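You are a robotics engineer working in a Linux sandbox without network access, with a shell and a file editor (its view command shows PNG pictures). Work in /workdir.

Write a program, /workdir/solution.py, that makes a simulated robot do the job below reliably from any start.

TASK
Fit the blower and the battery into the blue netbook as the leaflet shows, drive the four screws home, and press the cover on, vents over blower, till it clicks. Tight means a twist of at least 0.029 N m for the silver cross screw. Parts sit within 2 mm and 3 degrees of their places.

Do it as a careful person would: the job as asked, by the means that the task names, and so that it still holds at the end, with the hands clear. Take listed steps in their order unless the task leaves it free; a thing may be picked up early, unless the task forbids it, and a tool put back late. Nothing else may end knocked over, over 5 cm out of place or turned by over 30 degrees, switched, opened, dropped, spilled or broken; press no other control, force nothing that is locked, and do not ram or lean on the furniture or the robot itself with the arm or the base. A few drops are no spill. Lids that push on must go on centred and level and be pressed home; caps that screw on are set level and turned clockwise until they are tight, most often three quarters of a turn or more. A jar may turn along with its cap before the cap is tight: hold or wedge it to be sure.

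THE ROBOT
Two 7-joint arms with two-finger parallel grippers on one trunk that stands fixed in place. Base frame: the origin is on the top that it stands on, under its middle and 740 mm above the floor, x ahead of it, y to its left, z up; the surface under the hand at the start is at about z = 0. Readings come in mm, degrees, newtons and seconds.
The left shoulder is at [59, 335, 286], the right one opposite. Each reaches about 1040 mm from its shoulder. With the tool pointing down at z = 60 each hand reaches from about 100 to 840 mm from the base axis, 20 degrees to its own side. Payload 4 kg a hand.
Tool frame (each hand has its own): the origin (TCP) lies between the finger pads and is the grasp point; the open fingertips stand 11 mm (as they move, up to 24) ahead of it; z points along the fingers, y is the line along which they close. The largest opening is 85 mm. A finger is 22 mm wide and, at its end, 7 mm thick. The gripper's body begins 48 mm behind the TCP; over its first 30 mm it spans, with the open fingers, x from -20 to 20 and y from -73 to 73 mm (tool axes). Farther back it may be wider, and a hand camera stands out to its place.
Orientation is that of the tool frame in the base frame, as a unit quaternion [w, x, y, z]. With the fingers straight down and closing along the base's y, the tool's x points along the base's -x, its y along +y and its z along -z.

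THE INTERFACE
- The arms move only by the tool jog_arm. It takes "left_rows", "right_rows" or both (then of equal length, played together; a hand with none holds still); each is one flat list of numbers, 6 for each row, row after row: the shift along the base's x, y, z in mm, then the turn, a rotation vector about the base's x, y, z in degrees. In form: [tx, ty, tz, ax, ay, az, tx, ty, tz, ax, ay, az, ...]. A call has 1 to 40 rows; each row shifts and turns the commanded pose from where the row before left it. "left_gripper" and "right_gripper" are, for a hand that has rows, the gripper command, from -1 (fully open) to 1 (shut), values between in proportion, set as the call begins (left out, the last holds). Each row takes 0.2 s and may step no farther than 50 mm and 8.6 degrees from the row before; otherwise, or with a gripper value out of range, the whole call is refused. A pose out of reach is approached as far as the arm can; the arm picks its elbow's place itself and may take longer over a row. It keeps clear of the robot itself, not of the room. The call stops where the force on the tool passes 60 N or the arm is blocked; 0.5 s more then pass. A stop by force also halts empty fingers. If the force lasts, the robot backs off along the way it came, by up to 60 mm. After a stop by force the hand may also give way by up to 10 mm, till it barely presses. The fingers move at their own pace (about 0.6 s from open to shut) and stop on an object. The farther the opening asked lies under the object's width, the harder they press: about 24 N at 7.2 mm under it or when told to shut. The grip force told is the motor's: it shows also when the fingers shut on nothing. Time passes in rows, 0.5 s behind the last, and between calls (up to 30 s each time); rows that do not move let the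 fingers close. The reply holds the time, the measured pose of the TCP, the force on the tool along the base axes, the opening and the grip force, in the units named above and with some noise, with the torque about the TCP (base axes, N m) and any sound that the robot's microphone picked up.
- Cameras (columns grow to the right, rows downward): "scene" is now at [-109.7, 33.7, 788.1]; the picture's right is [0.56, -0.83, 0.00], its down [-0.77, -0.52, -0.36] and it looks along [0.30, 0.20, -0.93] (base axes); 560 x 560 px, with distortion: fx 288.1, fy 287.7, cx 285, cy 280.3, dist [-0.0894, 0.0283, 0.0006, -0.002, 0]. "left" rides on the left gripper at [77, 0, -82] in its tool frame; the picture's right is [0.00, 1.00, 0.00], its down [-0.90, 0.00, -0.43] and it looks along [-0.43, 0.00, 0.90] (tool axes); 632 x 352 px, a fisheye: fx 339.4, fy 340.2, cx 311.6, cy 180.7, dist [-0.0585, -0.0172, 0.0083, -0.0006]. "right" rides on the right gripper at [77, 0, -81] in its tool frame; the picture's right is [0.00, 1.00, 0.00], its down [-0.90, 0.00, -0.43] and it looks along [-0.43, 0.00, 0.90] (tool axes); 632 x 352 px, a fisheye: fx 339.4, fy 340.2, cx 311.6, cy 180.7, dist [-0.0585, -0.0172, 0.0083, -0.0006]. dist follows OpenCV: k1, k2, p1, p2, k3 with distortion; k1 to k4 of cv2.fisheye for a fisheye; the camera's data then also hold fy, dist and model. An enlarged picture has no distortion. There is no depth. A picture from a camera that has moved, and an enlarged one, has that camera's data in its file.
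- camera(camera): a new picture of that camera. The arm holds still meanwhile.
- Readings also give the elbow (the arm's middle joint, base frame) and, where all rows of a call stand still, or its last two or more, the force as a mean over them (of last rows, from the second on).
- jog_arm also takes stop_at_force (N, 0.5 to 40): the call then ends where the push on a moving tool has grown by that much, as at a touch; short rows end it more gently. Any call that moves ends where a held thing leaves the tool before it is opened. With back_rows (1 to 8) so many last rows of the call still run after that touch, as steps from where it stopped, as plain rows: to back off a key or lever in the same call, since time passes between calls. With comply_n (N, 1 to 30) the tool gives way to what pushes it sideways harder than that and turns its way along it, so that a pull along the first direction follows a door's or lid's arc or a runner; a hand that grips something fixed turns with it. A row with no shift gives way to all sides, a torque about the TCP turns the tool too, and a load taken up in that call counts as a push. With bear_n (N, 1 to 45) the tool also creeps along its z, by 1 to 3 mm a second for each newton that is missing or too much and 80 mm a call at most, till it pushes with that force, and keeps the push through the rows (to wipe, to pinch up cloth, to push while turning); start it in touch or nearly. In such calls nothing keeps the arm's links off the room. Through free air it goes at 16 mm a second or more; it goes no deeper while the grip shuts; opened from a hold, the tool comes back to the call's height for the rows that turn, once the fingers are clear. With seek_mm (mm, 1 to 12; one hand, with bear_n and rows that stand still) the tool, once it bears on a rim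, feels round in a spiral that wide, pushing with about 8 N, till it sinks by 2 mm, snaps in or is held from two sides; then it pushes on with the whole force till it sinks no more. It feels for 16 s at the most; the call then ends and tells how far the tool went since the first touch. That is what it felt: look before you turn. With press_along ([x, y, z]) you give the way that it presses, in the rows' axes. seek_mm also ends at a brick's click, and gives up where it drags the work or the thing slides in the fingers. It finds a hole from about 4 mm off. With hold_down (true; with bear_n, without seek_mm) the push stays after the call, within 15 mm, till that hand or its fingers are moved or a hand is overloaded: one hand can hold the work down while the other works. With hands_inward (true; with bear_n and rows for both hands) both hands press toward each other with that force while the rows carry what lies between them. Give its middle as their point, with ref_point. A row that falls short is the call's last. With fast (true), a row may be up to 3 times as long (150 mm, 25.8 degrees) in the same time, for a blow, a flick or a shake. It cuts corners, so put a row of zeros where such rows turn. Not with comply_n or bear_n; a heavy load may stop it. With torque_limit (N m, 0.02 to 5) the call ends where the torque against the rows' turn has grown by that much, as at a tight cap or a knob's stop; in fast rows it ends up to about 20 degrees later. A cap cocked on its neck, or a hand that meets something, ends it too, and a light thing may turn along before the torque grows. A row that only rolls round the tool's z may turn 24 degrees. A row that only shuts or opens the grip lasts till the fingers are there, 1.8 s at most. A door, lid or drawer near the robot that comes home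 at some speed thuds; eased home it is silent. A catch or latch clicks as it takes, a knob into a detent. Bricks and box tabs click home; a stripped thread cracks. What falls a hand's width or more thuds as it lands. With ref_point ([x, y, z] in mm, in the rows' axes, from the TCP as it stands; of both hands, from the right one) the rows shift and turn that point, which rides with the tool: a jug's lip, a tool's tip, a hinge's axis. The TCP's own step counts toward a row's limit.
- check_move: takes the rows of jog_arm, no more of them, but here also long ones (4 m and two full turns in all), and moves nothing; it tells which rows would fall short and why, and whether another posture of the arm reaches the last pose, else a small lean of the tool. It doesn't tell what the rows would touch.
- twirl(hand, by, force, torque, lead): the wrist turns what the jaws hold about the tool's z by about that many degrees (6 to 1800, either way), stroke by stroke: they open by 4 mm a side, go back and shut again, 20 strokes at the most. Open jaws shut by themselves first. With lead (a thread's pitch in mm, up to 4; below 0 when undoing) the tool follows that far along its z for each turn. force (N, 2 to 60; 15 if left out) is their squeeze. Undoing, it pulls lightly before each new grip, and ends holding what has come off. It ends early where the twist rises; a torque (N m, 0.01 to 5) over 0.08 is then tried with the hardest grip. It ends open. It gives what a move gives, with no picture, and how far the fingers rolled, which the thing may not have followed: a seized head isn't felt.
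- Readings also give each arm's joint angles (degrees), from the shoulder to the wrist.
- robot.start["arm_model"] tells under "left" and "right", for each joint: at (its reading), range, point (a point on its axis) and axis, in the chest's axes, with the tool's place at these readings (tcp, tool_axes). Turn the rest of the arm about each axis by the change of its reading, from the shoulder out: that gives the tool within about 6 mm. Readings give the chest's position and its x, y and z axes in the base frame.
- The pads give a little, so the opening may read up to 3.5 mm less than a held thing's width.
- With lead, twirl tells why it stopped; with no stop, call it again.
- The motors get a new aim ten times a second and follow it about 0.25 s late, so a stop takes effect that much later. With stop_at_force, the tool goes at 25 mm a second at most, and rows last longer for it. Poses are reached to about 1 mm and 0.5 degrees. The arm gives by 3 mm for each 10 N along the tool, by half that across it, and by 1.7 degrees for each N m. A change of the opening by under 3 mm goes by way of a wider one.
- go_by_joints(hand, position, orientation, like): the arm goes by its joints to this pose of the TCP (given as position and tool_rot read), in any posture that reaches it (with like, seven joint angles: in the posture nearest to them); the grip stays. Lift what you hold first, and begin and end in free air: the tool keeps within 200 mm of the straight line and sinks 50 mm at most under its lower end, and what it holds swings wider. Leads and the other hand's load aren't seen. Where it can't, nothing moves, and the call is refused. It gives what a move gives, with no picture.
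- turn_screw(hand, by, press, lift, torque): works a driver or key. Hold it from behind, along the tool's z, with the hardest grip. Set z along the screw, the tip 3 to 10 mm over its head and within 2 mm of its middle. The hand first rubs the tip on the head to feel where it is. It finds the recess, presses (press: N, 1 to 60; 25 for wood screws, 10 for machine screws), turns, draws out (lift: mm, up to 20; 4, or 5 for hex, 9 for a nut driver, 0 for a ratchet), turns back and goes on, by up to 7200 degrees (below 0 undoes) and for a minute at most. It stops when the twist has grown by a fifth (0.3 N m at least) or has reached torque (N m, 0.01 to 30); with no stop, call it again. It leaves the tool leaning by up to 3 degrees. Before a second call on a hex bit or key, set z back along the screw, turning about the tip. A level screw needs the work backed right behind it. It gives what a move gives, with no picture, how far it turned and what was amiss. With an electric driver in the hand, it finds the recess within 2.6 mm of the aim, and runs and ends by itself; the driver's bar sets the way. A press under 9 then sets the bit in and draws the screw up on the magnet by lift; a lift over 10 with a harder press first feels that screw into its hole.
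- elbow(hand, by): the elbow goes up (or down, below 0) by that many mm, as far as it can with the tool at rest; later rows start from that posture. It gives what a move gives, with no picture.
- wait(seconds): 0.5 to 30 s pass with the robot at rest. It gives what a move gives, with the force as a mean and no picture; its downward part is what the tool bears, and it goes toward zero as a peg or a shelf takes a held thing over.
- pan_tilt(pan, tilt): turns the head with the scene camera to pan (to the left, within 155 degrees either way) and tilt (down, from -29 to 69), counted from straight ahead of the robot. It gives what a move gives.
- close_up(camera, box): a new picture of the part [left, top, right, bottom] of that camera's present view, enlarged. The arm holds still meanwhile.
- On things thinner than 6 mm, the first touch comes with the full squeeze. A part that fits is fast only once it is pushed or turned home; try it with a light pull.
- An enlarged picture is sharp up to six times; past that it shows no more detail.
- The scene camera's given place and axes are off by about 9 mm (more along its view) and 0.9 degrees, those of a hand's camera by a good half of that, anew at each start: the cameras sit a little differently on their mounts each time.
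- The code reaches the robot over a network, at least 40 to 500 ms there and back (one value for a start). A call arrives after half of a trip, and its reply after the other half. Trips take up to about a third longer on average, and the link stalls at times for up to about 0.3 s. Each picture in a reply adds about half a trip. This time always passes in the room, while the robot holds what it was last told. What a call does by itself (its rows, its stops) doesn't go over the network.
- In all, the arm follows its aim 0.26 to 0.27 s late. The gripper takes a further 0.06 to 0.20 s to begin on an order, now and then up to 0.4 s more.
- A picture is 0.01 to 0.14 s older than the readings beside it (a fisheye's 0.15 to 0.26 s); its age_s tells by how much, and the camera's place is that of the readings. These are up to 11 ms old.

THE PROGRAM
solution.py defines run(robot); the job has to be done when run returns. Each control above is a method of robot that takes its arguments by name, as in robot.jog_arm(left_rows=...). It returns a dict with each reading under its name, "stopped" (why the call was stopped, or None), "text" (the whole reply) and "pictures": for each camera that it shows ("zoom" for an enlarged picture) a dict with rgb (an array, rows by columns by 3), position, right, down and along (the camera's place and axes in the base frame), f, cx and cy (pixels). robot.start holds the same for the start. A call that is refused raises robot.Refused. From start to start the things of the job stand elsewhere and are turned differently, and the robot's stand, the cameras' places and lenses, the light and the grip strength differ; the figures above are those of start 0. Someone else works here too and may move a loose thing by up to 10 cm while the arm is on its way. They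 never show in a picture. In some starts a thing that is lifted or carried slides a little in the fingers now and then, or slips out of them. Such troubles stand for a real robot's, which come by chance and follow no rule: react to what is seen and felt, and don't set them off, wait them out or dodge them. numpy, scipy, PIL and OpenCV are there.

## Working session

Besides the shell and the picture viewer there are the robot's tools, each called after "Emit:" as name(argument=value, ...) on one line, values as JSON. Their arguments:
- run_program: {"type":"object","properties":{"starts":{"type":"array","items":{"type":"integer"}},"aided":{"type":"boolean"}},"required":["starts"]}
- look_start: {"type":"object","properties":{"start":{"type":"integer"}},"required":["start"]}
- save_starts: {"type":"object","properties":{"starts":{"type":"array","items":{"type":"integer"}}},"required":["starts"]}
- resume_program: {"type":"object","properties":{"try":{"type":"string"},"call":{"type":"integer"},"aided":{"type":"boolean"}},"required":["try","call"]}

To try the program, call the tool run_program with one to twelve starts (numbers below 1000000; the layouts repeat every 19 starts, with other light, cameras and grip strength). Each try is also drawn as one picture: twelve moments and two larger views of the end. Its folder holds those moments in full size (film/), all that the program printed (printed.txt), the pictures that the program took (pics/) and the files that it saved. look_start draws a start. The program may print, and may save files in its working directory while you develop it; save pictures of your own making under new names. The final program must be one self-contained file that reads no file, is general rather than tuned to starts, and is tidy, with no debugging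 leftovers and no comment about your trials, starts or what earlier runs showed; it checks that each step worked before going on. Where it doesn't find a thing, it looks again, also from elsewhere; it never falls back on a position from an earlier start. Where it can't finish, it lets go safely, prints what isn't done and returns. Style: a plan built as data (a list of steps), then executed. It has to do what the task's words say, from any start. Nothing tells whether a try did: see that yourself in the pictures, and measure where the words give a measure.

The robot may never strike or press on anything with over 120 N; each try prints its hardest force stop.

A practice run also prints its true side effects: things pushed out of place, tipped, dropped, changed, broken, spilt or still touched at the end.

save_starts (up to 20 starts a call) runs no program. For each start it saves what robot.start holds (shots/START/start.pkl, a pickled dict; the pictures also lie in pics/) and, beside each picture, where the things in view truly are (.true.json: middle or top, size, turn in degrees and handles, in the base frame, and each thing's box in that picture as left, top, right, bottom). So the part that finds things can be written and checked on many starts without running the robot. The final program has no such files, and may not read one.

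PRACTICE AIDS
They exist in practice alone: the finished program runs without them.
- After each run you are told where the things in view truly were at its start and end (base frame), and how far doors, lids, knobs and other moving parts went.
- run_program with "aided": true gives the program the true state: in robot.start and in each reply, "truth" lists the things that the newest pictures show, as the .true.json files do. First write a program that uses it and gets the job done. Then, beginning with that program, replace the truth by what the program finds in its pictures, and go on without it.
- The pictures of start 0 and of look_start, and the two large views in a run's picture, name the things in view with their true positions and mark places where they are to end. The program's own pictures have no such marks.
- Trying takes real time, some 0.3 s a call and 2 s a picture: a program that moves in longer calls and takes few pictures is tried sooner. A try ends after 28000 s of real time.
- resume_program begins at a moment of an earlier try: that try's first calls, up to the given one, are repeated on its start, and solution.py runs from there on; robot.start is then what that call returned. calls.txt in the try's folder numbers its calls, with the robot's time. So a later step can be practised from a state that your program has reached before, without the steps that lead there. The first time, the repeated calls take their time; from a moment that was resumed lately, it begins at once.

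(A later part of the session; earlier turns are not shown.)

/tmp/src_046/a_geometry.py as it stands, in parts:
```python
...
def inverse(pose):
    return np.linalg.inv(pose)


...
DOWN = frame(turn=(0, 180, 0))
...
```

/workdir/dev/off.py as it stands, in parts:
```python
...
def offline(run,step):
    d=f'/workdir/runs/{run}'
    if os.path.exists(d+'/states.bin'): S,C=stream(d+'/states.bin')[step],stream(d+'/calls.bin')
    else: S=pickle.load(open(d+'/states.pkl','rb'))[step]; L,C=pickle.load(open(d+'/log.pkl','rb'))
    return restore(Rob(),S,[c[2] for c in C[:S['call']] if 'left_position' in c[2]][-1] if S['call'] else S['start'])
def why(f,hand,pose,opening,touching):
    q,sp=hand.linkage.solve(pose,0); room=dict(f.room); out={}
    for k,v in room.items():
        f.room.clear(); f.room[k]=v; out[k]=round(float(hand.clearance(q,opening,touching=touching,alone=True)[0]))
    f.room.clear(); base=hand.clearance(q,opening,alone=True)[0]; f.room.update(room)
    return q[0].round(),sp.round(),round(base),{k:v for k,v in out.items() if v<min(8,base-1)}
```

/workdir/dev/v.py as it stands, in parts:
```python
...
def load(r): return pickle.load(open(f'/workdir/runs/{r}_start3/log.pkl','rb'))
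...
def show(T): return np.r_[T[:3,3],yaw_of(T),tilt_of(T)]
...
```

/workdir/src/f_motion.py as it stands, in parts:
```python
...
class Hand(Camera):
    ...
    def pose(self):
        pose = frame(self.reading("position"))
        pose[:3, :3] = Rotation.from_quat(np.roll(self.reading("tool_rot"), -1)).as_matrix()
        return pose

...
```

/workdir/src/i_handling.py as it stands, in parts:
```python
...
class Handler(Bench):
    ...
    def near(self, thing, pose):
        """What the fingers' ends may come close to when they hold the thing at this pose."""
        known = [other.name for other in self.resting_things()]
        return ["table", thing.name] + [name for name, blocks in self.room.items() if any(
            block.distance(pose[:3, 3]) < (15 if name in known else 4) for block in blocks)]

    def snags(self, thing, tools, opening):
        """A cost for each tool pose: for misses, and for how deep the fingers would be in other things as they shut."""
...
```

```bash
cd /workdir; awk -F'[][ ]' '$2>=291 && $2<=306 || $2>=335 && $2<=350' runs/048_start135/trace.txt | cut -c1-220; cd dev; cat v.py | head -60; cat pv.py
```

```text
[291 p61 t460]   jog {'right_gripper': 1.0} [332.5, -88.7, 111.6, 90.2, 179.8] j3,7 [-2.0, 47.0] open 21.6 [-1.8, 0.1, -0.7] [-0.01, 0.01, 0.02] 
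[291 p61 t460]   hold screwdriver [0.4, 0.0, 105.6, 90.2, 179.8] -> None
[292 p61 t461]   take screwdriver -> True
[292 p61 t461]   driving right [192.6, 357.5, 22.0, 0.0, 0.0] -> Driving(Stance([195.8, 355.6, 127.5, -59.9, 1.9] [78.0, 65.0, 0.0, 29.0, -2.0, 85.0, 42.0] 10) 180)
[296 p62 t468]   measure NETBOOK [p61] -> Fit([253.3, 250.6, 0.0, -89.5, 0.0] 0.75 0.25)
[300 p63 t471]   measure DRIVER [p62] -> Fit([174.5, 357.2, 44.2, 29.9, 1.9] 0.89 0.54)
[300 p63 t471]   measure COLLAR [p62] -> Fit([178.7, 350.0, 46.7, 29.9, 10.8] 0.80 0.21)
[300 p63 t471]   measure COLLAR [p62] -> Fit([174.4, 357.1, 44.2, 29.9, 1.9] 0.91 0.53)
[300 p63 t471]   measure COLLAR [p62] -> Fit([171.6, 363.8, 43.5, 29.8, 11.7] 0.52 0.68)
[300 p63 t471]   measure COLLAR [p62] -> Fit([168.7, 364.4, 43.6, 29.8, 14.9] 0.60 0.70)
[300 p63 t471]   hold screwdriver [0.1, 0.2, 105.6, 90.2, 179.9] -> None
[303 p63 t484]   feel [174.4, 357.9, 10.0, 30.0, 2.0] 23.07 -> 13.16
[303 p63 t484]   hold screwdriver [-0.3, 0.5, 118.7, 90.2, 179.9] -> None
[306 p64 t486]   measure DRIVER [p63] -> Fit([179.4, 351.3, 41.9, 29.9, 2.9] 0.77 0.54)
[306 p64 t486]   measure COLLAR [p63] -> Fit([181.3, 348.6, 42.9, 29.8, 7.4] 0.77 0.35)
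[306 p64 t486]   measure COLLAR [p63] -> Fit([177.7, 354.0, 41.2, 29.9, 2.4] 0.89 0.56)
[306 p64 t486]   measure COLLAR [p63] -> Fit([177.7, 354.0, 41.2, 29.9, 2.3] 0.89 0.56)
[306 p64 t486]   measure COLLAR [p63] -> Fit([170.6, 365.5, 41.1, 29.9, 20.8] 0.39 0.68)
[306 p64 t486]   hold screwdriver [-5.0, -0.0, 119.2, 90.2, 179.5] -> None
[306 p64 t486] TROUBLE Trouble('the screwdriver has slid in the fingers') at drive_screw
[306 p64 t486] STEP 9 raise the hand clear and empty it | screws [] {0: 27.0, 1: 27.0, 2: 27.0, 3: 27.0}
[335 p70 t536]   take screwdriver -> True
[335 p70 t536]   driving right [192.6, 357.4, 22.0, 0.0, 0.0] -> Driving(Stance([196.0, 355.9, 127.8, -60.2, 2.2] [78.0, 65.0, 0.0, 29.0, -2.0, 85.0, 42.0] 10) 180)
[339 p71 t543]   measure NETBOOK [p70] -> Fit([253.5, 250.4, 0.0, -89.5, 0.0] 0.74 0.25)
[343 p72 t546]   measure DRIVER [p71] -> Fit([181.0, 347.5, 44.6, 30.1, 5.6] 0.86 0.54)
[343 p72 t546]   measure COLLAR [p71] -> Fit([182.1, 346.4, 45.1, 30.1, 7.8] 0.83 0.40)
[343 p72 t546]   measure COLLAR [p71] -> Fit([178.0, 350.8, 43.5, 30.0, 2.1] 0.55 0.56)
[343 p72 t546]   measure COLLAR [p71] -> Fit([175.1, 357.2, 42.8, 30.0, 10.3] 0.73 0.68)
[343 p72 t546]   measure COLLAR [p71] -> Fit([175.1, 357.2, 42.8, 30.0, 10.3] 0.73 0.68)
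[343 p72 t546]   hold screwdriver [-14.9, 0.9, 104.5, 89.8, 170.1] -> None
[347 p72 t559]   feel [174.6, 357.8, 10.0, 30.0, 2.0] 13.35 -> -4.05
[347 p72 t559]   hold screwdriver [-14.1, 0.8, 100.5, 89.8, 170.1] -> None
[350 p73 t561]   measure DRIVER [p72] -> Fit([173.6, 360.8, 42.2, 30.1, 3.0] 0.89 0.54)
[350 p73 t561]   measure COLLAR [p72] -> Fit([174.0, 360.1, 42.3, 30.1, 2.0] 0.81 0.42)
[350 p73 t561]   measure COLLAR [p72] -> Fit([171.0, 365.2, 41.7, 30.0, 9.8] 0.61 0.55)
[350 p73 t561]   measure COLLAR [p72] -> Fit([167.1, 370.8, 42.1, 30.0, 19.3] 0.77 0.68)
[350 p73 t561]   measure COLLAR [p72] -> Fit([167.1, 370.9, 42.1, 29.9, 19.3] 0.77 0.68)
[350 p73 t561]   hold screwdriver [-0.7, 0.4, 103.3, 90.1, 172.4] -> None
[350 p73 t561] TROUBLE Trouble('the screwdriver has slid in the fingers') at drive_screw
[350 p73 t561] STEP 11 raise the hand clear and empty it | screws [] {0: 27.0, 1: 27.0, 2: 27.0, 3: 27.0}
import sys,pickle,glob,numpy as np,cv2,time
from PIL import Image,ImageDraw
for f in sorted(glob.glob('/workdir/src/[a-y]_*.py')): exec(compile(open(f).read(),f,'exec'))
np.set_printoptions(precision=2,suppress=True,linewidth=170)
def qpose(p,q):
    T=np.eye(4); T[:3,:3]=Rotation.from_quat([q[1],q[2],q[3],q[0]]).as_matrix(); T[:3,3]=p; return T
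MOUNT={'left':np.zeros(6),'right':np.zeros(6),'scene':np.zeros(6)}
def oldview(p):
    if p['cam']=='scene':
        c=np.eye(4); c[:3,3]=p['position']; return View(p,c,MOUNT['scene'])
    T=qpose(p['tcp'],p['quat']); v=View(p,T@flat(77.2,0,-81.4),MOUNT[p['cam']]); v.tool=T; return v
def load(r): return pickle.load(open(f'/workdir/runs/{r}_start3/log.pkl','rb'))
def overlay(view,model,pose,size=None,reach=0.8,text=''):
    im=(255*(view.rgb/255)**0.7); im[view.clear==0]*=(1,0.6,0.6); k=2
    I=Image.fromarray(im.astype(np.uint8)).resize((im.shape[1]*k,)*2,Image.BICUBIC); d=ImageDraw.Draw(I)
    if model is not None:
      m=match_edges(model,pose,view,reach)
      for u,f,o in zip(view.pixels(apply(pose,m.points)),m.found,m.offsets):
        x,y=(u+0.5)*k; d.ellipse([x-2,y-2,x+2,y+2],fill=(0,255,0) if f and abs(o)<1 else (255,0,0))
    if size: I=I.resize((size,size),Image.LANCZOS)
    ImageDraw.Draw(I).text((3,3),text,fill=(255,255,0))
    return I
def sheet(ims,n,path='/tmp/a.png'):
    w,h=ims[0].size; W=Image.new('RGB',(w*n,h*((len(ims)+n-1)//n)))
    for k,I in enumerate(ims): W.paste(I,((k%n)*w,(k//n)*h))
    W.save(path)
def show(T): return np.r_[T[:3,3],yaw_of(T),tilt_of(T)]
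class Lazy:
    def __init__(s,L,mounts): s.L,s.mounts=L,mounts
    def __len__(s): return len(s.L)
    def __getitem__(s,i):
        if isinstance(i,slice): return [s[k] for k in range(len(s.L))[i]]
        d=s.L[i]; v=View.__new__(View); v.__dict__.update(d); v.index=i
        v.rgb=cv2.imdecode(np.frombuffer(d['rgb'],np.uint8),1).astype(np.float32); v.clear=cv2.imdecode(np.frombuffer(d['clear'],np.uint8),0)
        if s.mounts is not None: v.mount=s.mounts[d['cam']]
        return v
import os
def stream(path):
    f=open(path,'rb'); out=[]
    try:
        while f.peek(1): out.append(pickle.load(f))
    except Exception: pass
    return out
def loadlog(run,mounts=None):
    d=glob.glob(f'/workdir/runs/{run}')[0]
    L,C=(stream(d+'/pics.bin'),stream(d+'/calls.bin')) if os.path.exists(d+'/pics.bin') else pickle.load(open(d+'/log.pkl','rb')); return Lazy(L,mounts),C
def truth_of(V,name):
    T=[]
    for v in V:
        for t in v.truth or []:
            if t['name']==name and not any(np.linalg.norm(np.subtract(t['centre'],u['centre']))<3 for u in T): T.append(t)
    return T
from v import *
# pv.py run size ncols idx...
V,C=loadlog(sys.argv[1]); size=int(sys.argv[2])
ims=[]
for i in sys.argv[4:]:
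    v=V[int(i)]; I=overlay(v,None,None,size,text=f'{i} {v.tag}'); ims.append(I)
sheet(ims,int(sys.argv[3]))
```

```bash
cd /workdir/dev; cat > calls.py <<'E'
import sys,pickle,numpy as np
def stream(p):
    f=open(p,'rb')
    while f.peek(1): yield pickle.load(f)
run,a,b=sys.argv[1],int(sys.argv[2]),int(sys.argv[3])
for i,(c,args,r,tag) in enumerate(stream(f'/workdir/runs/{run}/calls.bin'),1):
    if a<=i<=b and c not in('close_up',):
        side=args.get('hand') or ('left' if 'left_rows' in args else 'right')
        if len(sys.argv)>4: side=sys.argv[4]
        s=c
        if c=='go_by_joints': s='go '+str(np.round(args['position'],1).tolist())
        if c=='jog_arm':
            rows=np.array(args[side+'_rows']).reshape(-1,6); s='jog '+str(np.round(rows.sum(0),1).tolist())+str({k:v for k,v in args.items() if not k.endswith('rows') and k!='ref_point'})
        print(i,side[0],s,'->',r.get(side+'_position'),np.round(r.get(side+'_joint angles')).astype(int).tolist(),r.get(side+'_contact_force'),r.get(side+'_opening'),(r.get('stopped') or '')[:50])
E
python3 calls.py 048_start135 292 306; python3 calls.py 048_start135 336 350
```

```text
292 r go [332.5, -88.7, 169.6] -> [332.1, -88.0, 170.2] [39, 18, -3, 113, 1, 49, 47] [0.5, -0.2, -0.7] 21.6 
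293 r go [346.4, 166.4, 179.3] -> [345.9, 166.7, 178.3] [57, 42, -4, 69, 2, 69, 44] [0.2, 0.6, -0.9] 21.6 
294 r go [195.8, 355.6, 149.5] -> [195.7, 355.8, 148.9] [78, 66, -1, 25, -1, 90, 42] [0.7, -0.6, -0.7] 21.6 
295 r wait -> [195.5, 355.9, 149.7] [78, 66, -1, 25, -1, 89, 42] [0.1, 0.1, 0.1] 21.6 
297 r go [195.5, 355.9, 161.7] -> [195.5, 356.0, 161.5] [78, 66, -1, 22, -1, 92, 42] [0.2, -0.9, -0.1] 21.6 
298 r go [177.6, 356.0, 149.5] -> [177.6, 355.9, 150.1] [79, 64, -1, 27, -1, 88, 40] [-0.4, -1.3, -0.2] 21.6 
299 r wait -> [177.7, 355.7, 149.7] [79, 64, -1, 27, -1, 88, 40] [0.4, -0.6, -0.8] 21.6 
301 r jog [0.0, 0.0, -24.0, 0.0, 0.0, 0.0]{'stop_at_force': 2} -> [177.8, 356.5, 135.2] [79, 65, -2, 29, -1, 86, 40] [0.6, -0.7, 0.0] 21.6 
302 r go [177.8, 356.5, 138.2] -> [177.7, 356.4, 138.6] [79, 65, -2, 28, -1, 86, 40] [0.8, 0.7, -0.4] 21.6 
303 r jog [0.0, 0.0, -31.1, 0.0, 0.0, 0.0]{'stop_at_force': 2} -> [178.8, 356.6, 128.7] [79, 65, -2, 30, 0, 85, 40] [-0.3, -0.3, -0.4] 21.6 
304 r go [178.8, 356.6, 160.7] -> [178.8, 356.7, 160.4] [79, 65, -2, 24, 0, 90, 40] [-1.1, -0.3, -0.4] 21.6 
305 r wait -> [178.8, 356.8, 160.5] [79, 65, -2, 24, 0, 90, 40] [0.5, 0.0, 0.3] 21.6 
336 r go [347.3, 166.1, 179.4] -> [347.4, 166.2, 178.9] [57, 42, -3, 69, 0, 69, 44] [-0.4, -0.3, -0.5] 21.2 
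337 r go [196.0, 355.9, 149.8] -> [196.2, 356.2, 150.1] [77, 65, -2, 26, -1, 88, 42] [-0.6, 0.4, -0.7] 21.2 
338 r wait -> [196.6, 355.9, 150.0] [77, 65, -2, 26, -1, 88, 42] [0.0, 0.1, -1.1] 21.2 
340 r go [196.6, 355.9, 162.0] -> [196.4, 355.7, 162.2] [77, 65, -2, 24, -1, 90, 42] [0.0, 0.2, -0.4] 21.2 
341 r go [177.9, 356.3, 149.8] -> [178.5, 356.4, 151.0] [79, 64, -2, 28, -1, 87, 40] [0.3, -0.1, -1.1] 21.2 
342 r wait -> [177.4, 356.6, 150.1] [79, 64, -2, 28, -1, 87, 40] [-0.2, -0.3, 0.4] 21.2 
344 r go [180.1, 353.6, 149.3] -> [180.0, 353.7, 150.3] [74, 56, -4, 46, -7, 71, 45] [0.6, 0.4, -0.1] 21.2 
345 r jog [0.0, 0.0, -24.0, 0.0, 0.0, 0.0]{'stop_at_force': 2} -> [180.1, 354.0, 125.3] [74, 57, -4, 48, -6, 68, 46] [0.4, -0.7, -0.2] 21.2 
346 r go [180.1, 354.0, 128.3] -> [180.1, 354.1, 128.7] [74, 57, -4, 48, -6, 68, 46] [-0.5, 0.4, -0.1] 21.2 
347 r jog [0.0, 0.0, -21.4, 0.0, 0.0, 0.0]{'stop_at_force': 2} -> [179.9, 355.0, 111.3] [74, 58, -4, 49, -6, 66, 46] [-0.3, 0.3, 0.8] 21.2 stopped in row 32 (right hand): the force on the t
348 r go [179.9, 355.0, 143.3] -> [179.9, 355.3, 143.3] [74, 57, -4, 46, -6, 70, 45] [0.0, 0.2, 0.0] 21.2 
349 r wait -> [179.9, 355.1, 143.4] [74, 57, -4, 46, -6, 70, 45] [-0.3, -0.9, -1.2] 21.2 
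```

```bash
cd /workdir/dev; python3 - <<'E'
from v import *
C=stream('/workdir/runs/048_start135/calls.bin')
for i in (301,303): print(C[i-1][2]['text'][:700]); print('--')
E
python3 pv.py 048_start135 400 3 62 63 71 72 82 83; grep -n "def driver_by_its_collar" -A22 ../src/d_finding.py; grep -n "^DRIVER\|^COLLAR\|def driver_model\|def screwdriver" -A12 ../src/b_models.py | head -70
```

```text
t: 474.5
left_position: [294.7, 330.1, 1016.2]
left_tool_rot: [0.752, 0.115, 0.634, 0.138]
left_contact_force: [0.5, 0.0, -0.1]
left_torque: [0.0, -0.02, 0.01]
left_opening: 85.2
left_gripper_force: 0.0
left_joint angles: [-1.8, -24.8, 0.7, 44.5, -2.7, 60.6, -158.2]
left_elbow: [-116.7, 328.6, 667.7]
right_position: [177.8, 356.5, 135.2]
right_tool_rot: [-0.017, 0.5, 0.866, -0.002]
right_contact_force: [0.6, -0.7, 0.0]
right_torque: [-0.02, -0.03, 0.01]
right_opening: 21.6
right_gripper_force: 28.7
right_joint angles: [79.0, 64.8, -1.5, 28.9, -0.6, 85.9, 40.5]
right_elbow: [136.3, 43.8, 463.5]
right joints allow a turn about the tool's z of: [0.0, 0.0]
chest position: [0.1, 0.1, 285.8]
chest
--
t: 483.9
left_position: [294.7, 330.1, 1016.2]
left_tool_rot: [0.752, 0.115, 0.634, 0.138]
left_contact_force: [0.3, 0.2, 0.7]
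left_torque: [0.0, -0.03, -0.01]
left_opening: 85.2
left_gripper_force: 0.1
left_joint angles: [-1.8, -24.8, 0.7, 44.5, -2.7, 60.6, -158.2]
left_elbow: [-116.7, 328.6, 667.7]
right_position: [178.8, 356.6, 128.7]
right_tool_rot: [-0.016, 0.5, 0.866, -0.002]
right_contact_force: [-0.3, -0.3, -0.4]
right_torque: [0.02, -0.04, 0.0]
right_opening: 21.6
right_gripper_force: 29.1
right_joint angles: [78.9, 65.1, -1.6, 29.6, -0.5, 85.0, 40.5]
right_elbow: [140.9, 42.5, 462.9]
right joints allow a turn about the tool's z of: [0.0, 0.0]
chest position: [0.1, 0.1, 285.8]
chest
--
133:def driver_by_its_collar(view, tool, pose):
134-    """The pose of a held screwdriver whose handle ends where `pose` has it.
135-
136-    A collar that doesn't show has swung behind the handle.
137-    """
138-    grip = inverse(tool) @ pose
139-    pivot = tool @ frame(apply(grip, (0, 0, HANDLE_END)) + (8.5, 0, 0))
140-    straight = swung(pose, pivot, np.degrees(np.arctan2(grip[0, 2], -grip[2, 2])))
141-    fits = [measure(COLLAR, [view], swung(straight, pivot, swing), 1.5, (0, 0, 0, 0.5, 4, 0), pivot)
142-            for swing in (-8, 0, 8, 16)]
143-    best = max(fits, key=lambda fit: fit.score * fit.shown ** 0.4 - 0.004 * tilt_of(inverse(pose) @ fit.pose))
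144-    return best.pose if best.score > 0.5 else swung(straight, pivot, -14)
145-
146-
147-# ---------------------------------------------------------------- the table and what stands on it
148-
149-def table_pixels(chart):
150-    """Where the chart shows the bare green table."""
151-    tint = cv2.GaussianBlur(shades(chart.rgb), (0, 0), 0.8)
152-    greenish = chart.seen & (tint[..., 2] > 0.08) & (tint[..., 2] < 0.5)
153-    usual = np.median(tint[greenish], 0) if greenish.any() else np.zeros(3)
154-    return chart.seen & np.all(np.abs(tint - usual) < (0.9, 0.25, 0.45 * usual[2]), -1)
155-
155:DRIVER = Model([Part(disc(0, 0, 8.5), HANDLE_END, GREEN, GREENER), *HANDLE_BODY], level=128, spacing=0.7, round_=True)
156:COLLAR = Model([Part(disc(0, 0, 5.1), 22.3, BLACK, DARKER), Part(disc(0, 0, 5.2), 39, BLACK, None, 23.1), *HANDLE_BODY],
157-               level=128, spacing=0.4, round_=True)
158-
159-HANDLE = np.array([(-31, 5), (-26, 8.1), (-19, 8.5), (-8, 7.2), (2, 8.3), (15, 9.8), (34, 10.6), (46, 10.4),
160-                   (64.5, 9.3), (67, 4)])
161-LYING_DRIVER = Model([
162-    Part(rect(-64, -45, -2, 2), 10.6, SILVER, ANYHOW),
163-    Part(rect(-45, -31, -4.6, 4.6), 10.6, BLACK, DARKER),
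164-    Part(np.vstack([HANDLE * (1, -1), HANDLE[::-1]]), 10.6, GREEN, ANYHOW),
165-    Part(rect(-14, 16, -7, 7), 10.6, DARK),
166-], level=10.6, spacing=3)
167-
168-FOOT = Model([
```

View /tmp/a.png

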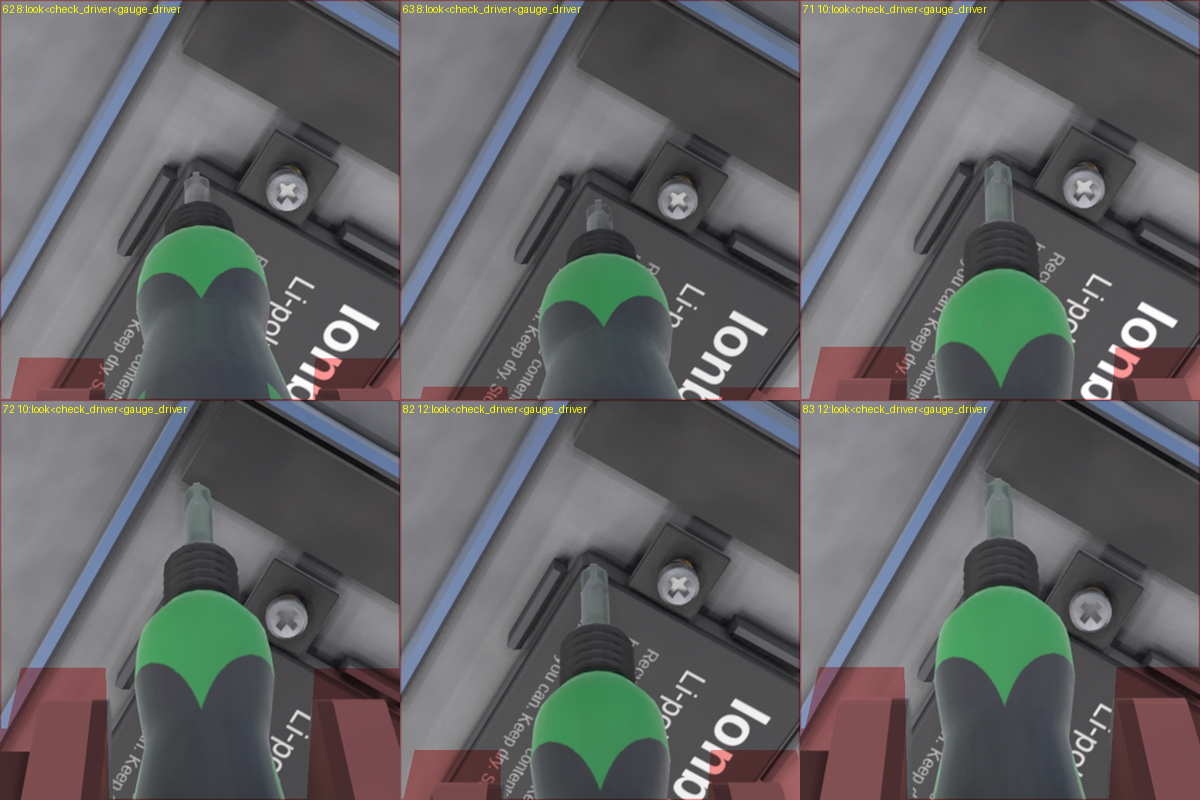

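```bash
cd /workdir/dev; python3 - <<'E'
from v import *
C=stream('/workdir/runs/048_start135/calls.bin')
for i in (301,303): print(C[i-1][2]['text'][650:]); print('--')
E
sed -n 140,158p ../src/b_models.py; cat ../src/e_arms.py
```

```text
[0.0, 0.0]
chest position: [0.1, 0.1, 285.8]
chest axes: [[1.0, 0.0, 0.0], [0.0, 1.0, 0.0], [0.0, 0.0, 1.0]]
head pan, tilt: [0.0, 68.7]
--
[0.0, 0.0]
chest position: [0.1, 0.1, 285.8]
chest axes: [[1.0, 0.0, 0.0], [0.0, 1.0, 0.0], [0.0, 0.0, 1.0]]
head pan, tilt: [0.0, 68.7]
--
    Part(rect(58, 94.4, -3.35, 18.7), 9.7, WHITE, LIGHTER),
], level=10, spacing=3)

STRIPS = (73.7, -66.1)
COVER = Model([
    Part(rect(-139.9, 139.9, -94.9, 94.9, 8), 5.4, BLUE, BLUER, 3),
    *[Part(rect(u - 1.35, u + 1.35, v - 6.45, v + 6.45), 6.5, BLACK, DARKER)
      for u in np.linspace(-110.8, -58.8, 11) for v in (24, 40, 56)],
    Part(rect(-22, 60, -33, -4), 6, (45, 70, 110)),
    *[Part(rect(-109.7, 109.7, v - 4.9, v + 4.9, 2), 12.6, BLACK, WARMER, 7) for v in STRIPS],
], level=6, spacing=5)

# The upright screwdriver as the hand that holds it sees it: the lower end of its handle, and that of its collar.
HANDLE_END = 39.7
HANDLE_BODY = [Part(disc(0, 0, 8.6), 52, GREEN, None, 40.5), Part(disc(0, 0, 8.6), 127, GREEN, None, 52)]
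DRIVER = Model([Part(disc(0, 0, 8.5), HANDLE_END, GREEN, GREENER), *HANDLE_BODY], level=128, spacing=0.7, round_=True)
COLLAR = Model([Part(disc(0, 0, 5.1), 22.3, BLACK, DARKER), Part(disc(0, 0, 5.2), 39, BLACK, None, 23.1), *HANDLE_BODY],
               level=128, spacing=0.4, round_=True)


# ---------------------------------------------------------------- the robot's body

TRUNK = [box(flat(yaw=yaw), (-47, 47), (-28, 28), (0, 70)) for yaw in (0, 45, 90, 135)] + [
    box(flat(), (-70, 66), (-28, 28), (70, 112)),
    box(frame(turn=(0, -10.7, 0)), (-25, 25), (-25, 25), (100, 800)),
    box(flat(-150, 0, 830), (-90, 90), (-90, 90), (-90, 90))]
PARKED = (0, -25, 0, 45, 0, 60)
FINGER_BALLS = 10


def fingertips(opening):
    """How far the fingertips stand ahead of the TCP."""
    return np.sqrt(57.15 ** 2 - (opening / 2 - 5.4) ** 2) - 32.5


def hand_balls(opening):
    """Balls (x, y, z, radius) in tool axes that fill the hand, the fingers' ends first."""
    tip, y = fingertips(opening), opening / 2
    side = np.array([(-6, y + 3, tip - 5, 5), (6, y + 3, tip - 5, 5), (-4, y + 6, tip - 14, 7), (4, y + 6, tip - 14, 7),
                     (0, y + 7, tip - 26, 11), (0, y + 11, tip - 42, 16), (0, y + 13, tip - 62, 21),
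                     (0, y / 2 + 24, -62, 25), (50, 20, -155, 32)])
    middle = [(85, 0, -92, 27), (-40, 0, -92, 26)] + [(0, 0, z, 43) for z in range(-88, -300, -42)]
    return np.vstack([np.stack([side, side * (1, -1, 1, 1)], 1).reshape(-1, 4), middle])


def hand_outline(opening):
    """Corners of the blocks of the hand that its own camera sees."""
    tip, y = fingertips(opening), opening / 2
    side = [corners((-11.5, 11.5), (y - 0.3, y + 8), (tip - 40, tip + 0.7)),
            corners((-8, 8), (y, y + 17), (tip - 40, tip - 5)),
            corners((-20, 20), (y - 4, y + 30), (tip - 62, tip - 38)),
            np.vstack([corners((-20, 20), (y - 6, y + 34), (tip - 58,)), corners((-20, 20), (4, 75), (-60,))])]
    return side + [block * (1, -1, 1) for block in side] + [corners((-32, 30), (-70, 70), (-72, -50))]


def spin(angles, axis):
    return Rotation.from_rotvec(np.multiply.outer(angles, np.eye(3)[axis])).as_matrix()


class Linkage:
    """An arm as a chain of z and y joints. Postures are rows of seven joint angles."""

    def __init__(self, model, chest):
        points, axes = np.array(model["point"]) + chest, unit(np.array(model["axis"]))
        tcp, self.tool = np.array(model["tcp"]) + chest, np.array(model["tool_axes"]).T
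        for joint in reversed(range(7)):
            undo = Rotation.from_rotvec(-np.radians(model["at"][joint]) * axes[joint]).as_matrix()
            points[joint + 1:] = (points[joint + 1:] - points[joint]) @ undo.T + points[joint]
            axes[joint + 1:] = axes[joint + 1:] @ undo.T
            tcp, self.tool = undo @ (tcp - points[joint]) + points[joint], undo @ self.tool
        self.limits, self.signs = np.array(model["range"], float), np.sign(axes.sum(1))
        self.shoulder = np.r_[points[0, :2], points[1, 2]]
        self.upper, self.fore, self.hand = np.diff([*points[1::2, 2], tcp[2]])

    def forward(self, postures):
        """Elbows, wrists and tool poses."""
        angles = np.radians(np.atleast_2d(postures)) * self.signs
        turns = list(itertools.accumulate((spin(angles[:, j], 2 - j % 2) for j in range(7)), np.matmul))
        elbows = self.shoulder + self.upper * turns[1][..., 2]
        wrists = elbows + self.fore * turns[3][..., 2]
        poses = np.tile(np.eye(4), (len(angles), 1, 1))
        poses[:, :3, :3], poses[:, :3, 3] = turns[6] @ self.tool, wrists + self.hand * turns[6][..., 2]
        return elbows, wrists, poses

    def solve(self, poses, swivels):
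        """Elbow-up postures for these poses, with the third joint at `swivels`, and the degrees to spare."""
        poses = np.reshape(poses, (-1, 4, 4))
        x, y, z = (poses[:, :3, 3] - self.hand * poses[:, :3, 2] - self.shoulder).T
        cosine = (x * x + y * y + z * z - self.upper ** 2 - self.fore ** 2) / (2 * self.upper * self.fore)
        bend, swivel = np.arccos(np.clip(cosine, -1, 1)), np.radians(swivels) * self.signs[2] + 0 * x
        out, aside = self.fore * np.sin(bend) * np.array([np.cos(swivel), np.sin(swivel)])
        ahead = np.sqrt(np.maximum(x * x + y * y - aside ** 2, 0))
        first = [np.arctan2(y, x) - np.arctan2(aside, ahead),
                 np.arctan2(ahead, z) - np.arctan2(out, self.upper + self.fore * np.cos(bend)), swivel, bend]
        forearm = spin(first[0], 2) @ spin(first[1], 1) @ spin(swivel, 2) @ spin(bend, 1)
        rest = forearm.transpose(0, 2, 1) @ poses[:, :3, :3] @ self.tool.T
        way = np.where(rest[:, 0, 2] < 0, -1, 1)
        last = [np.arctan2(way * rest[:, 1, 2], way * rest[:, 0, 2]), way * np.arccos(np.clip(rest[:, 2, 2], -1, 1)),
                np.arctan2(way * rest[:, 2, 1], -way * rest[:, 2, 0])]
        postures = (np.degrees(np.stack(first + last, 1)) * self.signs + 180) % 360 - 180
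        spare = np.minimum(postures - self.limits[:, 0], self.limits[:, 1] - postures)
        spare[:, 3] = np.minimum(4 * spare[:, 3], postures[:, 3] - 8)
        return postures, np.where(ahead > 0, spare.min(1), -99)

    def allows(self, postures):
        return bool(np.all((postures >= self.limits[:, 0] - 1) & (postures <= self.limits[:, 1] + 1)))

    def raised(self, posture, height):
        """The posture with the tool lifted to `height`, and drawn in where the arm is too short for that."""
        _, (wrist,), (pose,) = self.forward(posture)
        lift = height - pose[2, 3]
        if lift < 5:
            return posture
        reach = wrist + (0, 0, lift) - self.shoulder
        most = np.sqrt(max((self.upper + self.fore - 12) ** 2 - reach[2] ** 2, 0))
        inward = reach[:2] * min(0, most / length(reach[:2]) - 1)
        (lifted,), (spare,) = self.solve(flat(*inward, lift) @ pose, posture[2])
        return lifted if spare > 0 and np.abs(lifted - posture).max() < 120 else posture

    def balls(self, postures, tool_balls):
        """Centres and radii of balls that fill the arm: five for the upper arm, five for the forearm, the rest."""
        elbows, wrists, poses = self.forward(postures)
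        shares = np.linspace(0.2, 1, 5)[:, None]
        return (np.concatenate([self.shoulder + shares * (elbows - self.shoulder)[:, None],
                                elbows[:, None] + shares * (wrists - elbows)[:, None],
                                tool_balls[:, :3] @ poses[:, :3, :3].transpose(0, 2, 1) + poses[:, None, :3, 3]], 1),
                np.r_[[52] * 5, [47] * 5, tool_balls[:, 3]])

    def post(self):
        """Centres and radii of balls that fill the arm's fixed part."""
        return np.linspace(self.shoulder * (1, 1, 0.05), self.shoulder, 8), np.full(8, 51.0)


def ball_gaps(centres, radii, others, other_radii):
    return (length(centres[:, :, None] - others) - radii[:, None] - other_radii).min((1, 2))
```

```bash
cd /workdir; for r in runs/046_* runs/048_*; do echo -n "$(basename $r): "; awk '/take screwdriver -> True/{printf "| "; n=0} /hold screwdriver/{gsub(/[][,]/,""); t=180-$(NF-2); x=$(NF-6); z=$(NF-4); if(n==0||t-lt>2.5||lt-t>2.5||x-lx>2.5||lx-x>2.5||z-lz>2.5||lz-z>2.5){printf "(%d:%.0f,%.0f,%.0f°) ",$1,x,z,t}; lt=t;lx=x;lz=z;n++}' $r/trace.txt | sed 's/([0-9]*:-*[01],10[56],0°)/./g'; echo; done 2>/dev/null | cut -c1-600
```

```text
046_start120: . | . | (590:1,105,1°) 
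046_start121: . | (326:-0,106,1°) 
046_start122: 
046_start123: . | (305:0,106,1°) . | (505:1,105,2°) . | (687:0,106,1°) 
046_start124: . | (344:2,105,1°) . | (474:0,106,1°) 
046_start125: . | . 
046_start126: . | . (462:-0,109,1°) (665:-1,114,1°) . | (780:-0,106,1°) (841:4,106,4°) 
046_start127: . | . 
046_start128: . | (311:-1,106,1°) 
046_start129: (349:1,107,0°) | (359:0,108,1°) (388:2,112,1°) (513:1,115,0°) (558:3,120,0°) (561:-0,120,1°) . | (607:6,104,2°) (613:6,124,2°) (616:-2,126,0°) . | (666:0,131,0°) (669:2,132,3°) . | (718:-2,105,0°) . | . 
048_start130: . | (401:1,105,1°) 
048_start131: 
048_start132: . | (347:-1,106,1°) | (611:-1,106,1°) . | (834:2,104,2°) 
048_start133: . | . (732:-5,106,3°) . | (857:-4,105,4°) . | (943:1,106,1°) (965:-4,106,4°) . | (1054:3,106,1°) (1058:3,116,1°) (1061:0,116,1°) . | (1109:-9,105,8°) . | (1165:1,106,1°) (1266:-6,106,3°) (1288:-11,106,6°) (1299:-15,106,8°) . | (1351:0,106,2°) . | (1504:75,54,65°) | (1511:76,52,66°) . | (1546:0,107,1°) (1640:6,106,4°) 
048_start134: . | (321:-0,106,1°) (393:-8,106,6°) . | (466:-1,106,1°) (493:-6,106,4°) . | . 
048_start135: . | . (303:-0,119,0°) (306:-5,119,0°) . | (343:-15,104,10°) (347:-14,100,10°) (350:-1,103,8°) . | (401:-15,105,10°) (405:-14,101,10°) (408:-0,104,8°) . | (458:-2,106,2°) (463:-2,132,2°) (498:75,54,65°) | (509:76,50,68°) . | (544:-1,106,1°) (548:-2,119,1°) (551:-6,119,0°) . | (588:-2,107,8°) . | (629:-15,105,10°) (635:-15,101,10°) (638:-1,103,8°) . | (688:-2,107,2°) (692:-2,132,2°) 
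048_start136: . | (382:1,105,1°) (871:1,102,2°) 
048_start137: . | (354:0,106,1°) . | (604:0,106,1°) . | (847:-1,106,1°) 
048_start138: . | (870:-0,106,1°) (961:-13,105,9°) . | . . | (1247:-1,106,1°) . | (1393:-1,106,2°) (1445:-9,106,6°) . | (1507:-0,105,2°) 
048_start139: 
```

```bash
cd /workdir/dev; cat off.py; python3 pv.py 048_start135 500 2 139 140; grep "STEP 2[79]" ../runs/048_start135/trace.txt | cut -c1-80
```

```text
from v import *
import types,re
_h=open('/workdir/dev/hooks.py').read()
import pickle as _pk
_Fitter=Fitter
exec(_h[_h.index('SHAPES={'):_h.index('def snapshot')]); exec(_h[_h.index('def _unbox'):_h.index('STATES={}')])
class Rob:
    Refused=RuntimeError
def offline(run,step):
    d=f'/workdir/runs/{run}'
    if os.path.exists(d+'/states.bin'): S,C=stream(d+'/states.bin')[step],stream(d+'/calls.bin')
    else: S=pickle.load(open(d+'/states.pkl','rb'))[step]; L,C=pickle.load(open(d+'/log.pkl','rb'))
    return restore(Rob(),S,[c[2] for c in C[:S['call']] if 'left_position' in c[2]][-1] if S['call'] else S['start'])
def why(f,hand,pose,opening,touching):
    q,sp=hand.linkage.solve(pose,0); room=dict(f.room); out={}
    for k,v in room.items():
        f.room.clear(); f.room[k]=v; out[k]=round(float(hand.clearance(q,opening,touching=touching,alone=True)[0]))
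    f.room.clear(); base=hand.clearance(q,opening,alone=True)[0]; f.room.update(room)
    return q[0].round(),sp.round(),round(base),{k:v for k,v in out.items() if v<min(8,base-1)}
[697 p138 t1145] STEP 27 pick up the fallen screwdriver | screws [] {0: 27.0, 1:
[709 p141 t1164] STEP 29 pick up the fallen screwdriver | screws [] {0: 27.0, 1:
```

View /tmp/a.png

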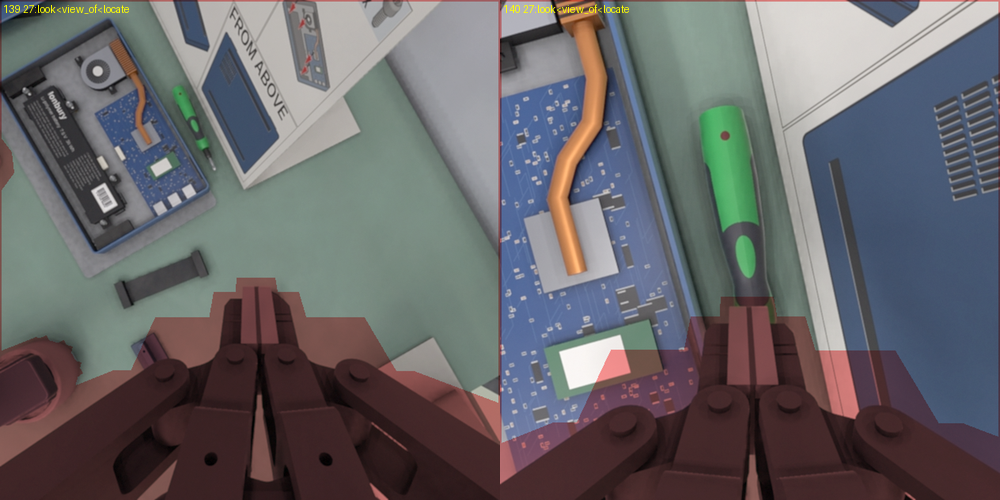

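```bash
cd /workdir/dev; cat > t1.py <<'E'
from off import *
f=offline('048_start135',29)
print({k:show(t.pose).round() for t in f.things for k in [t.name]})
d=f.driver
for hand in f.hands.values():
  for h in d.shape.holds:
    tool=d.pose@h.poses[0]; op=h.width+d.shape.room
    w=why(f,hand,tool,op,f.near(d,d.pose))
    if w[1]>2: print(hand.side,h.cost,h.spare,bool(h.turned),show(h.poses[0]@inverse(DOWN)).round(),w[2:],f.snags(d,tool[None],op).round())
E
python3 t1.py | head -60
```

```text
{'netbook': array([253., 251.,   0., -90.,   0.]), 'blower': array([296., 336.,  11., -89.,   0.]), 'battery': array([203., 251.,   9., -90.,   0.]), 'cover': array([199., 558.,  16.,  -4.,   0.]), "screwdriver's foot": array([330., -83.,   0.,  -1.,   0.]), 'screwdriver': array([374., 198.,   0.,  85.,   0.])}
right 0.0 True False [16.  0. 25.  0.  0.] (210, {'leaflets': -3, 'netbook': -7}) [25.]
right 0.0 True False [ 16.  -0.  25. 180.   0.] (204, {'leaflets': -3, 'netbook': -7}) [25.]
right 6.0 True False [10.  0. 27.  0. 15.] (217, {'leaflets': -2, 'netbook': -7}) [26.]
right 6.0 True False [ 22.  -0.  27. 180.  15.] (192, {'leaflets': -3, 'netbook': -6}) [18.]
right 6.0 True False [22.  0. 27.  0. 15.] (192, {'leaflets': -3, 'netbook': -6}) [18.]
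right 6.0 True False [ 10.   0.  27. 180.  15.] (214, {'leaflets': -2, 'netbook': -7}) [26.]
right 10.799999999999999 False True [21.  0. 27.  0. 12.] (199, {'leaflets': -3, 'netbook': -6}) [21.]
right 12.0 True False [ 4.  0. 28.  0. 30.] (225, {'leaflets': -3, 'netbook': -7}) [30.]
right 12.0 True False [  4.   0.  28. 180.  30.] (225, {'leaflets': -3, 'netbook': -7}) [30.]
right 14.399999999999999 False True [16.  0. 25.  0.  0.] (210, {'leaflets': -3, 'netbook': -7}) [25.]
right 15.0 True False [16. -4. 25.  0.  0.] (213, {'leaflets': -6, 'netbook': -4}) [1.]
right 15.0 True False [ 16.  -4.  25. 180.   0.] (208, {'leaflets': -6, 'netbook': -4}) [1.]
right 15.0 True False [16.  4. 25.  0.  0.] (207, {'leaflets': 0, 'netbook': -10}) [25.]
right 15.0 True False [ 16.   4.  25. 180.   0.] (201, {'leaflets': 0, 'netbook': -10}) [25.]
right 15.0 True False [45. -4. 25.  0.  0.] (206, {'leaflets': -7, 'netbook': -1}) [1.]
right 15.0 True False [ 45.  -4.  25. 180.   0.] (205, {'leaflets': -7, 'netbook': -1}) [1.]
right 15.0 True False [45.  4. 25.  0.  0.] (199, {'leaflets': -1, 'netbook': -8}) [25.]
right 15.0 True False [ 45.   4.  25. 180.   0.] (198, {'leaflets': -1, 'netbook': -8}) [25.]
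right 17.0 True False [16. -0. 29. -0. 10.] (171, {'leaflets': 3, 'netbook': -7}) [1.]
right 17.0 True False [ 16.  -0.  29. 180.  10.] (171, {'leaflets': 3, 'netbook': -7}) [1.]
right 17.0 True False [16.  7. 28. -0. 10.] (165, {'netbook': -12}) [31.]
right 17.0 True False [ 16.   7.  28. 180.  10.] (165, {'netbook': -12}) [31.]
right 17.0 True False [16. -7. 28.  0. 10.] (227, {'leaflets': -20, 'netbook': 2}) [0.]
right 17.0 True False [ 16.  -7.  28. 180.  10.] (227, {'leaflets': -20, 'netbook': 2}) [0.]
right 17.0 True False [16.  0. 29.  0. 10.] (220, {'leaflets': -13, 'netbook': -4}) [44.]
right 17.0 True False [ 16.   0.  29. 180.  10.] (220, {'leaflets': -13, 'netbook': -4}) [44.]
right 17.0 True False [45. -0. 29. -0. 10.] (164, {'leaflets': 2, 'netbook': -4}) [1.]
right 17.0 True False [ 45.  -0.  29. 180.  10.] (164, {'leaflets': 2, 'netbook': -4}) [1.]
right 17.0 True False [45.  7. 28. -0. 10.] (157, {'netbook': -11}) [33.]
right 17.0 True False [ 45.   7.  28. 180.  10.] (157, {'netbook': -11}) [33.]
right 17.0 True False [45. -7. 28.  0. 10.] (220, {'leaflets': -20, 'netbook': 4}) [0.]
right 17.0 True False [ 45.  -7.  28. 180.  10.] (220, {'leaflets': -20, 'netbook': 4}) [0.]
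right 17.0 True False [45.  0. 29.  0. 10.] (213, {'leaflets': -14, 'netbook': -2}) [0.]
right 17.0 True False [ 45.   0.  29. 180.  10.] (213, {'leaflets': -14, 'netbook': -2}) [0.]
right 19.0 True False [ 16.   4.  31. 180.  20.] (117, {'leaflets': 7, 'netbook': -11}) [34.]
right 19.0 True False [ 16.  10.  29. 180.  20.] (111, {'netbook': -15}) [37.]
right 19.0 True False [ 16. -10.  29.  -0.  20.] (241, {'leaflets': -34, 'netbook': 6}) [3.]
right 19.0 True False [ 16. -10.  29. 180.  20.] (241, {'leaflets': -34, 'netbook': 6}) [3.]
right 19.0 True False [16. -4. 31. -0. 20.] (235, {'leaflets': -27, 'netbook': 0}) [0.]
right 19.0 True False [ 16.  -4.  31. 180.  20.] (235, {'leaflets': -27, 'netbook': 0}) [0.]
right 19.0 True False [ 45.   4.  31. 180.  20.] (108, {'leaflets': 6, 'netbook': -8}) [2.]
right 19.0 True False [ 45.  10.  29. 180.  20.] (101, {'netbook': -14}) [40.]
right 19.0 True False [ 45. -10.  29.  -0.  20.] (235, {'leaflets': -35}) [3.]
right 19.0 True False [ 45. -10.  29. 180.  20.] (235, {'leaflets': -35}) [3.]
right 19.0 True False [45. -4. 31. -0. 20.] (228, {'leaflets': -28, 'netbook': 2}) [0.]
right 19.0 True False [ 45.  -4.  31. 180.  20.] (228, {'leaflets': -28, 'netbook': 2}) [0.]
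left 0.0 True False [16.  0. 25.  0.  0.] (163, {'leaflets': -3, 'netbook': -7}) [25.]
left 0.0 True False [ 16.  -0.  25. 180.   0.] (163, {'leaflets': -3, 'netbook': -7}) [25.]
left 3.0 False True [31.  0. 27.  0. 38.] (165, {'leaflets': -8, 'netbook': -6}) [4.]
left 6.0 True False [10.  0. 27.  0. 15.] (179, {'leaflets': -2, 'netbook': -7}) [26.]
left 6.0 True False [ 22.  -0.  27. 180.  15.] (157, {'leaflets': -3, 'netbook': -6}) [18.]
left 6.0 True False [22.  0. 27.  0. 15.] (157, {'leaflets': -3, 'netbook': -6}) [18.]
left 6.0 True False [ 10.   0.  27. 180.  15.] (179, {'leaflets': -2, 'netbook': -7}) [26.]
left 6.8999999999999995 False True [26.  0. 28.  0. 25.] (158, {'leaflets': -4, 'netbook': -6}) [12.]
left 10.799999999999999 False True [21.  0. 27.  0. 12.] (157, {'leaflets': -3, 'netbook': -6}) [21.]
left 12.0 True False [ 4.  0. 28.  0. 30.] (200, {'leaflets': -3, 'netbook': -7}) [30.]
left 12.0 True False [ 28.  -0.  28. 180.  30.] (159, {'leaflets': -6, 'netbook': -5}) [10.]
left 12.0 True False [28.  0. 28.  0. 30.] (159, {'leaflets': -6, 'netbook': -5}) [10.]
left 12.0 True False [  4.   0.  28. 180.  30.] (200, {'leaflets': -3, 'netbook': -8}) [30.]Exception ignored on flushing sys.stdout:
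BrokenPipeError: [Errno 32] Broken pipe
```

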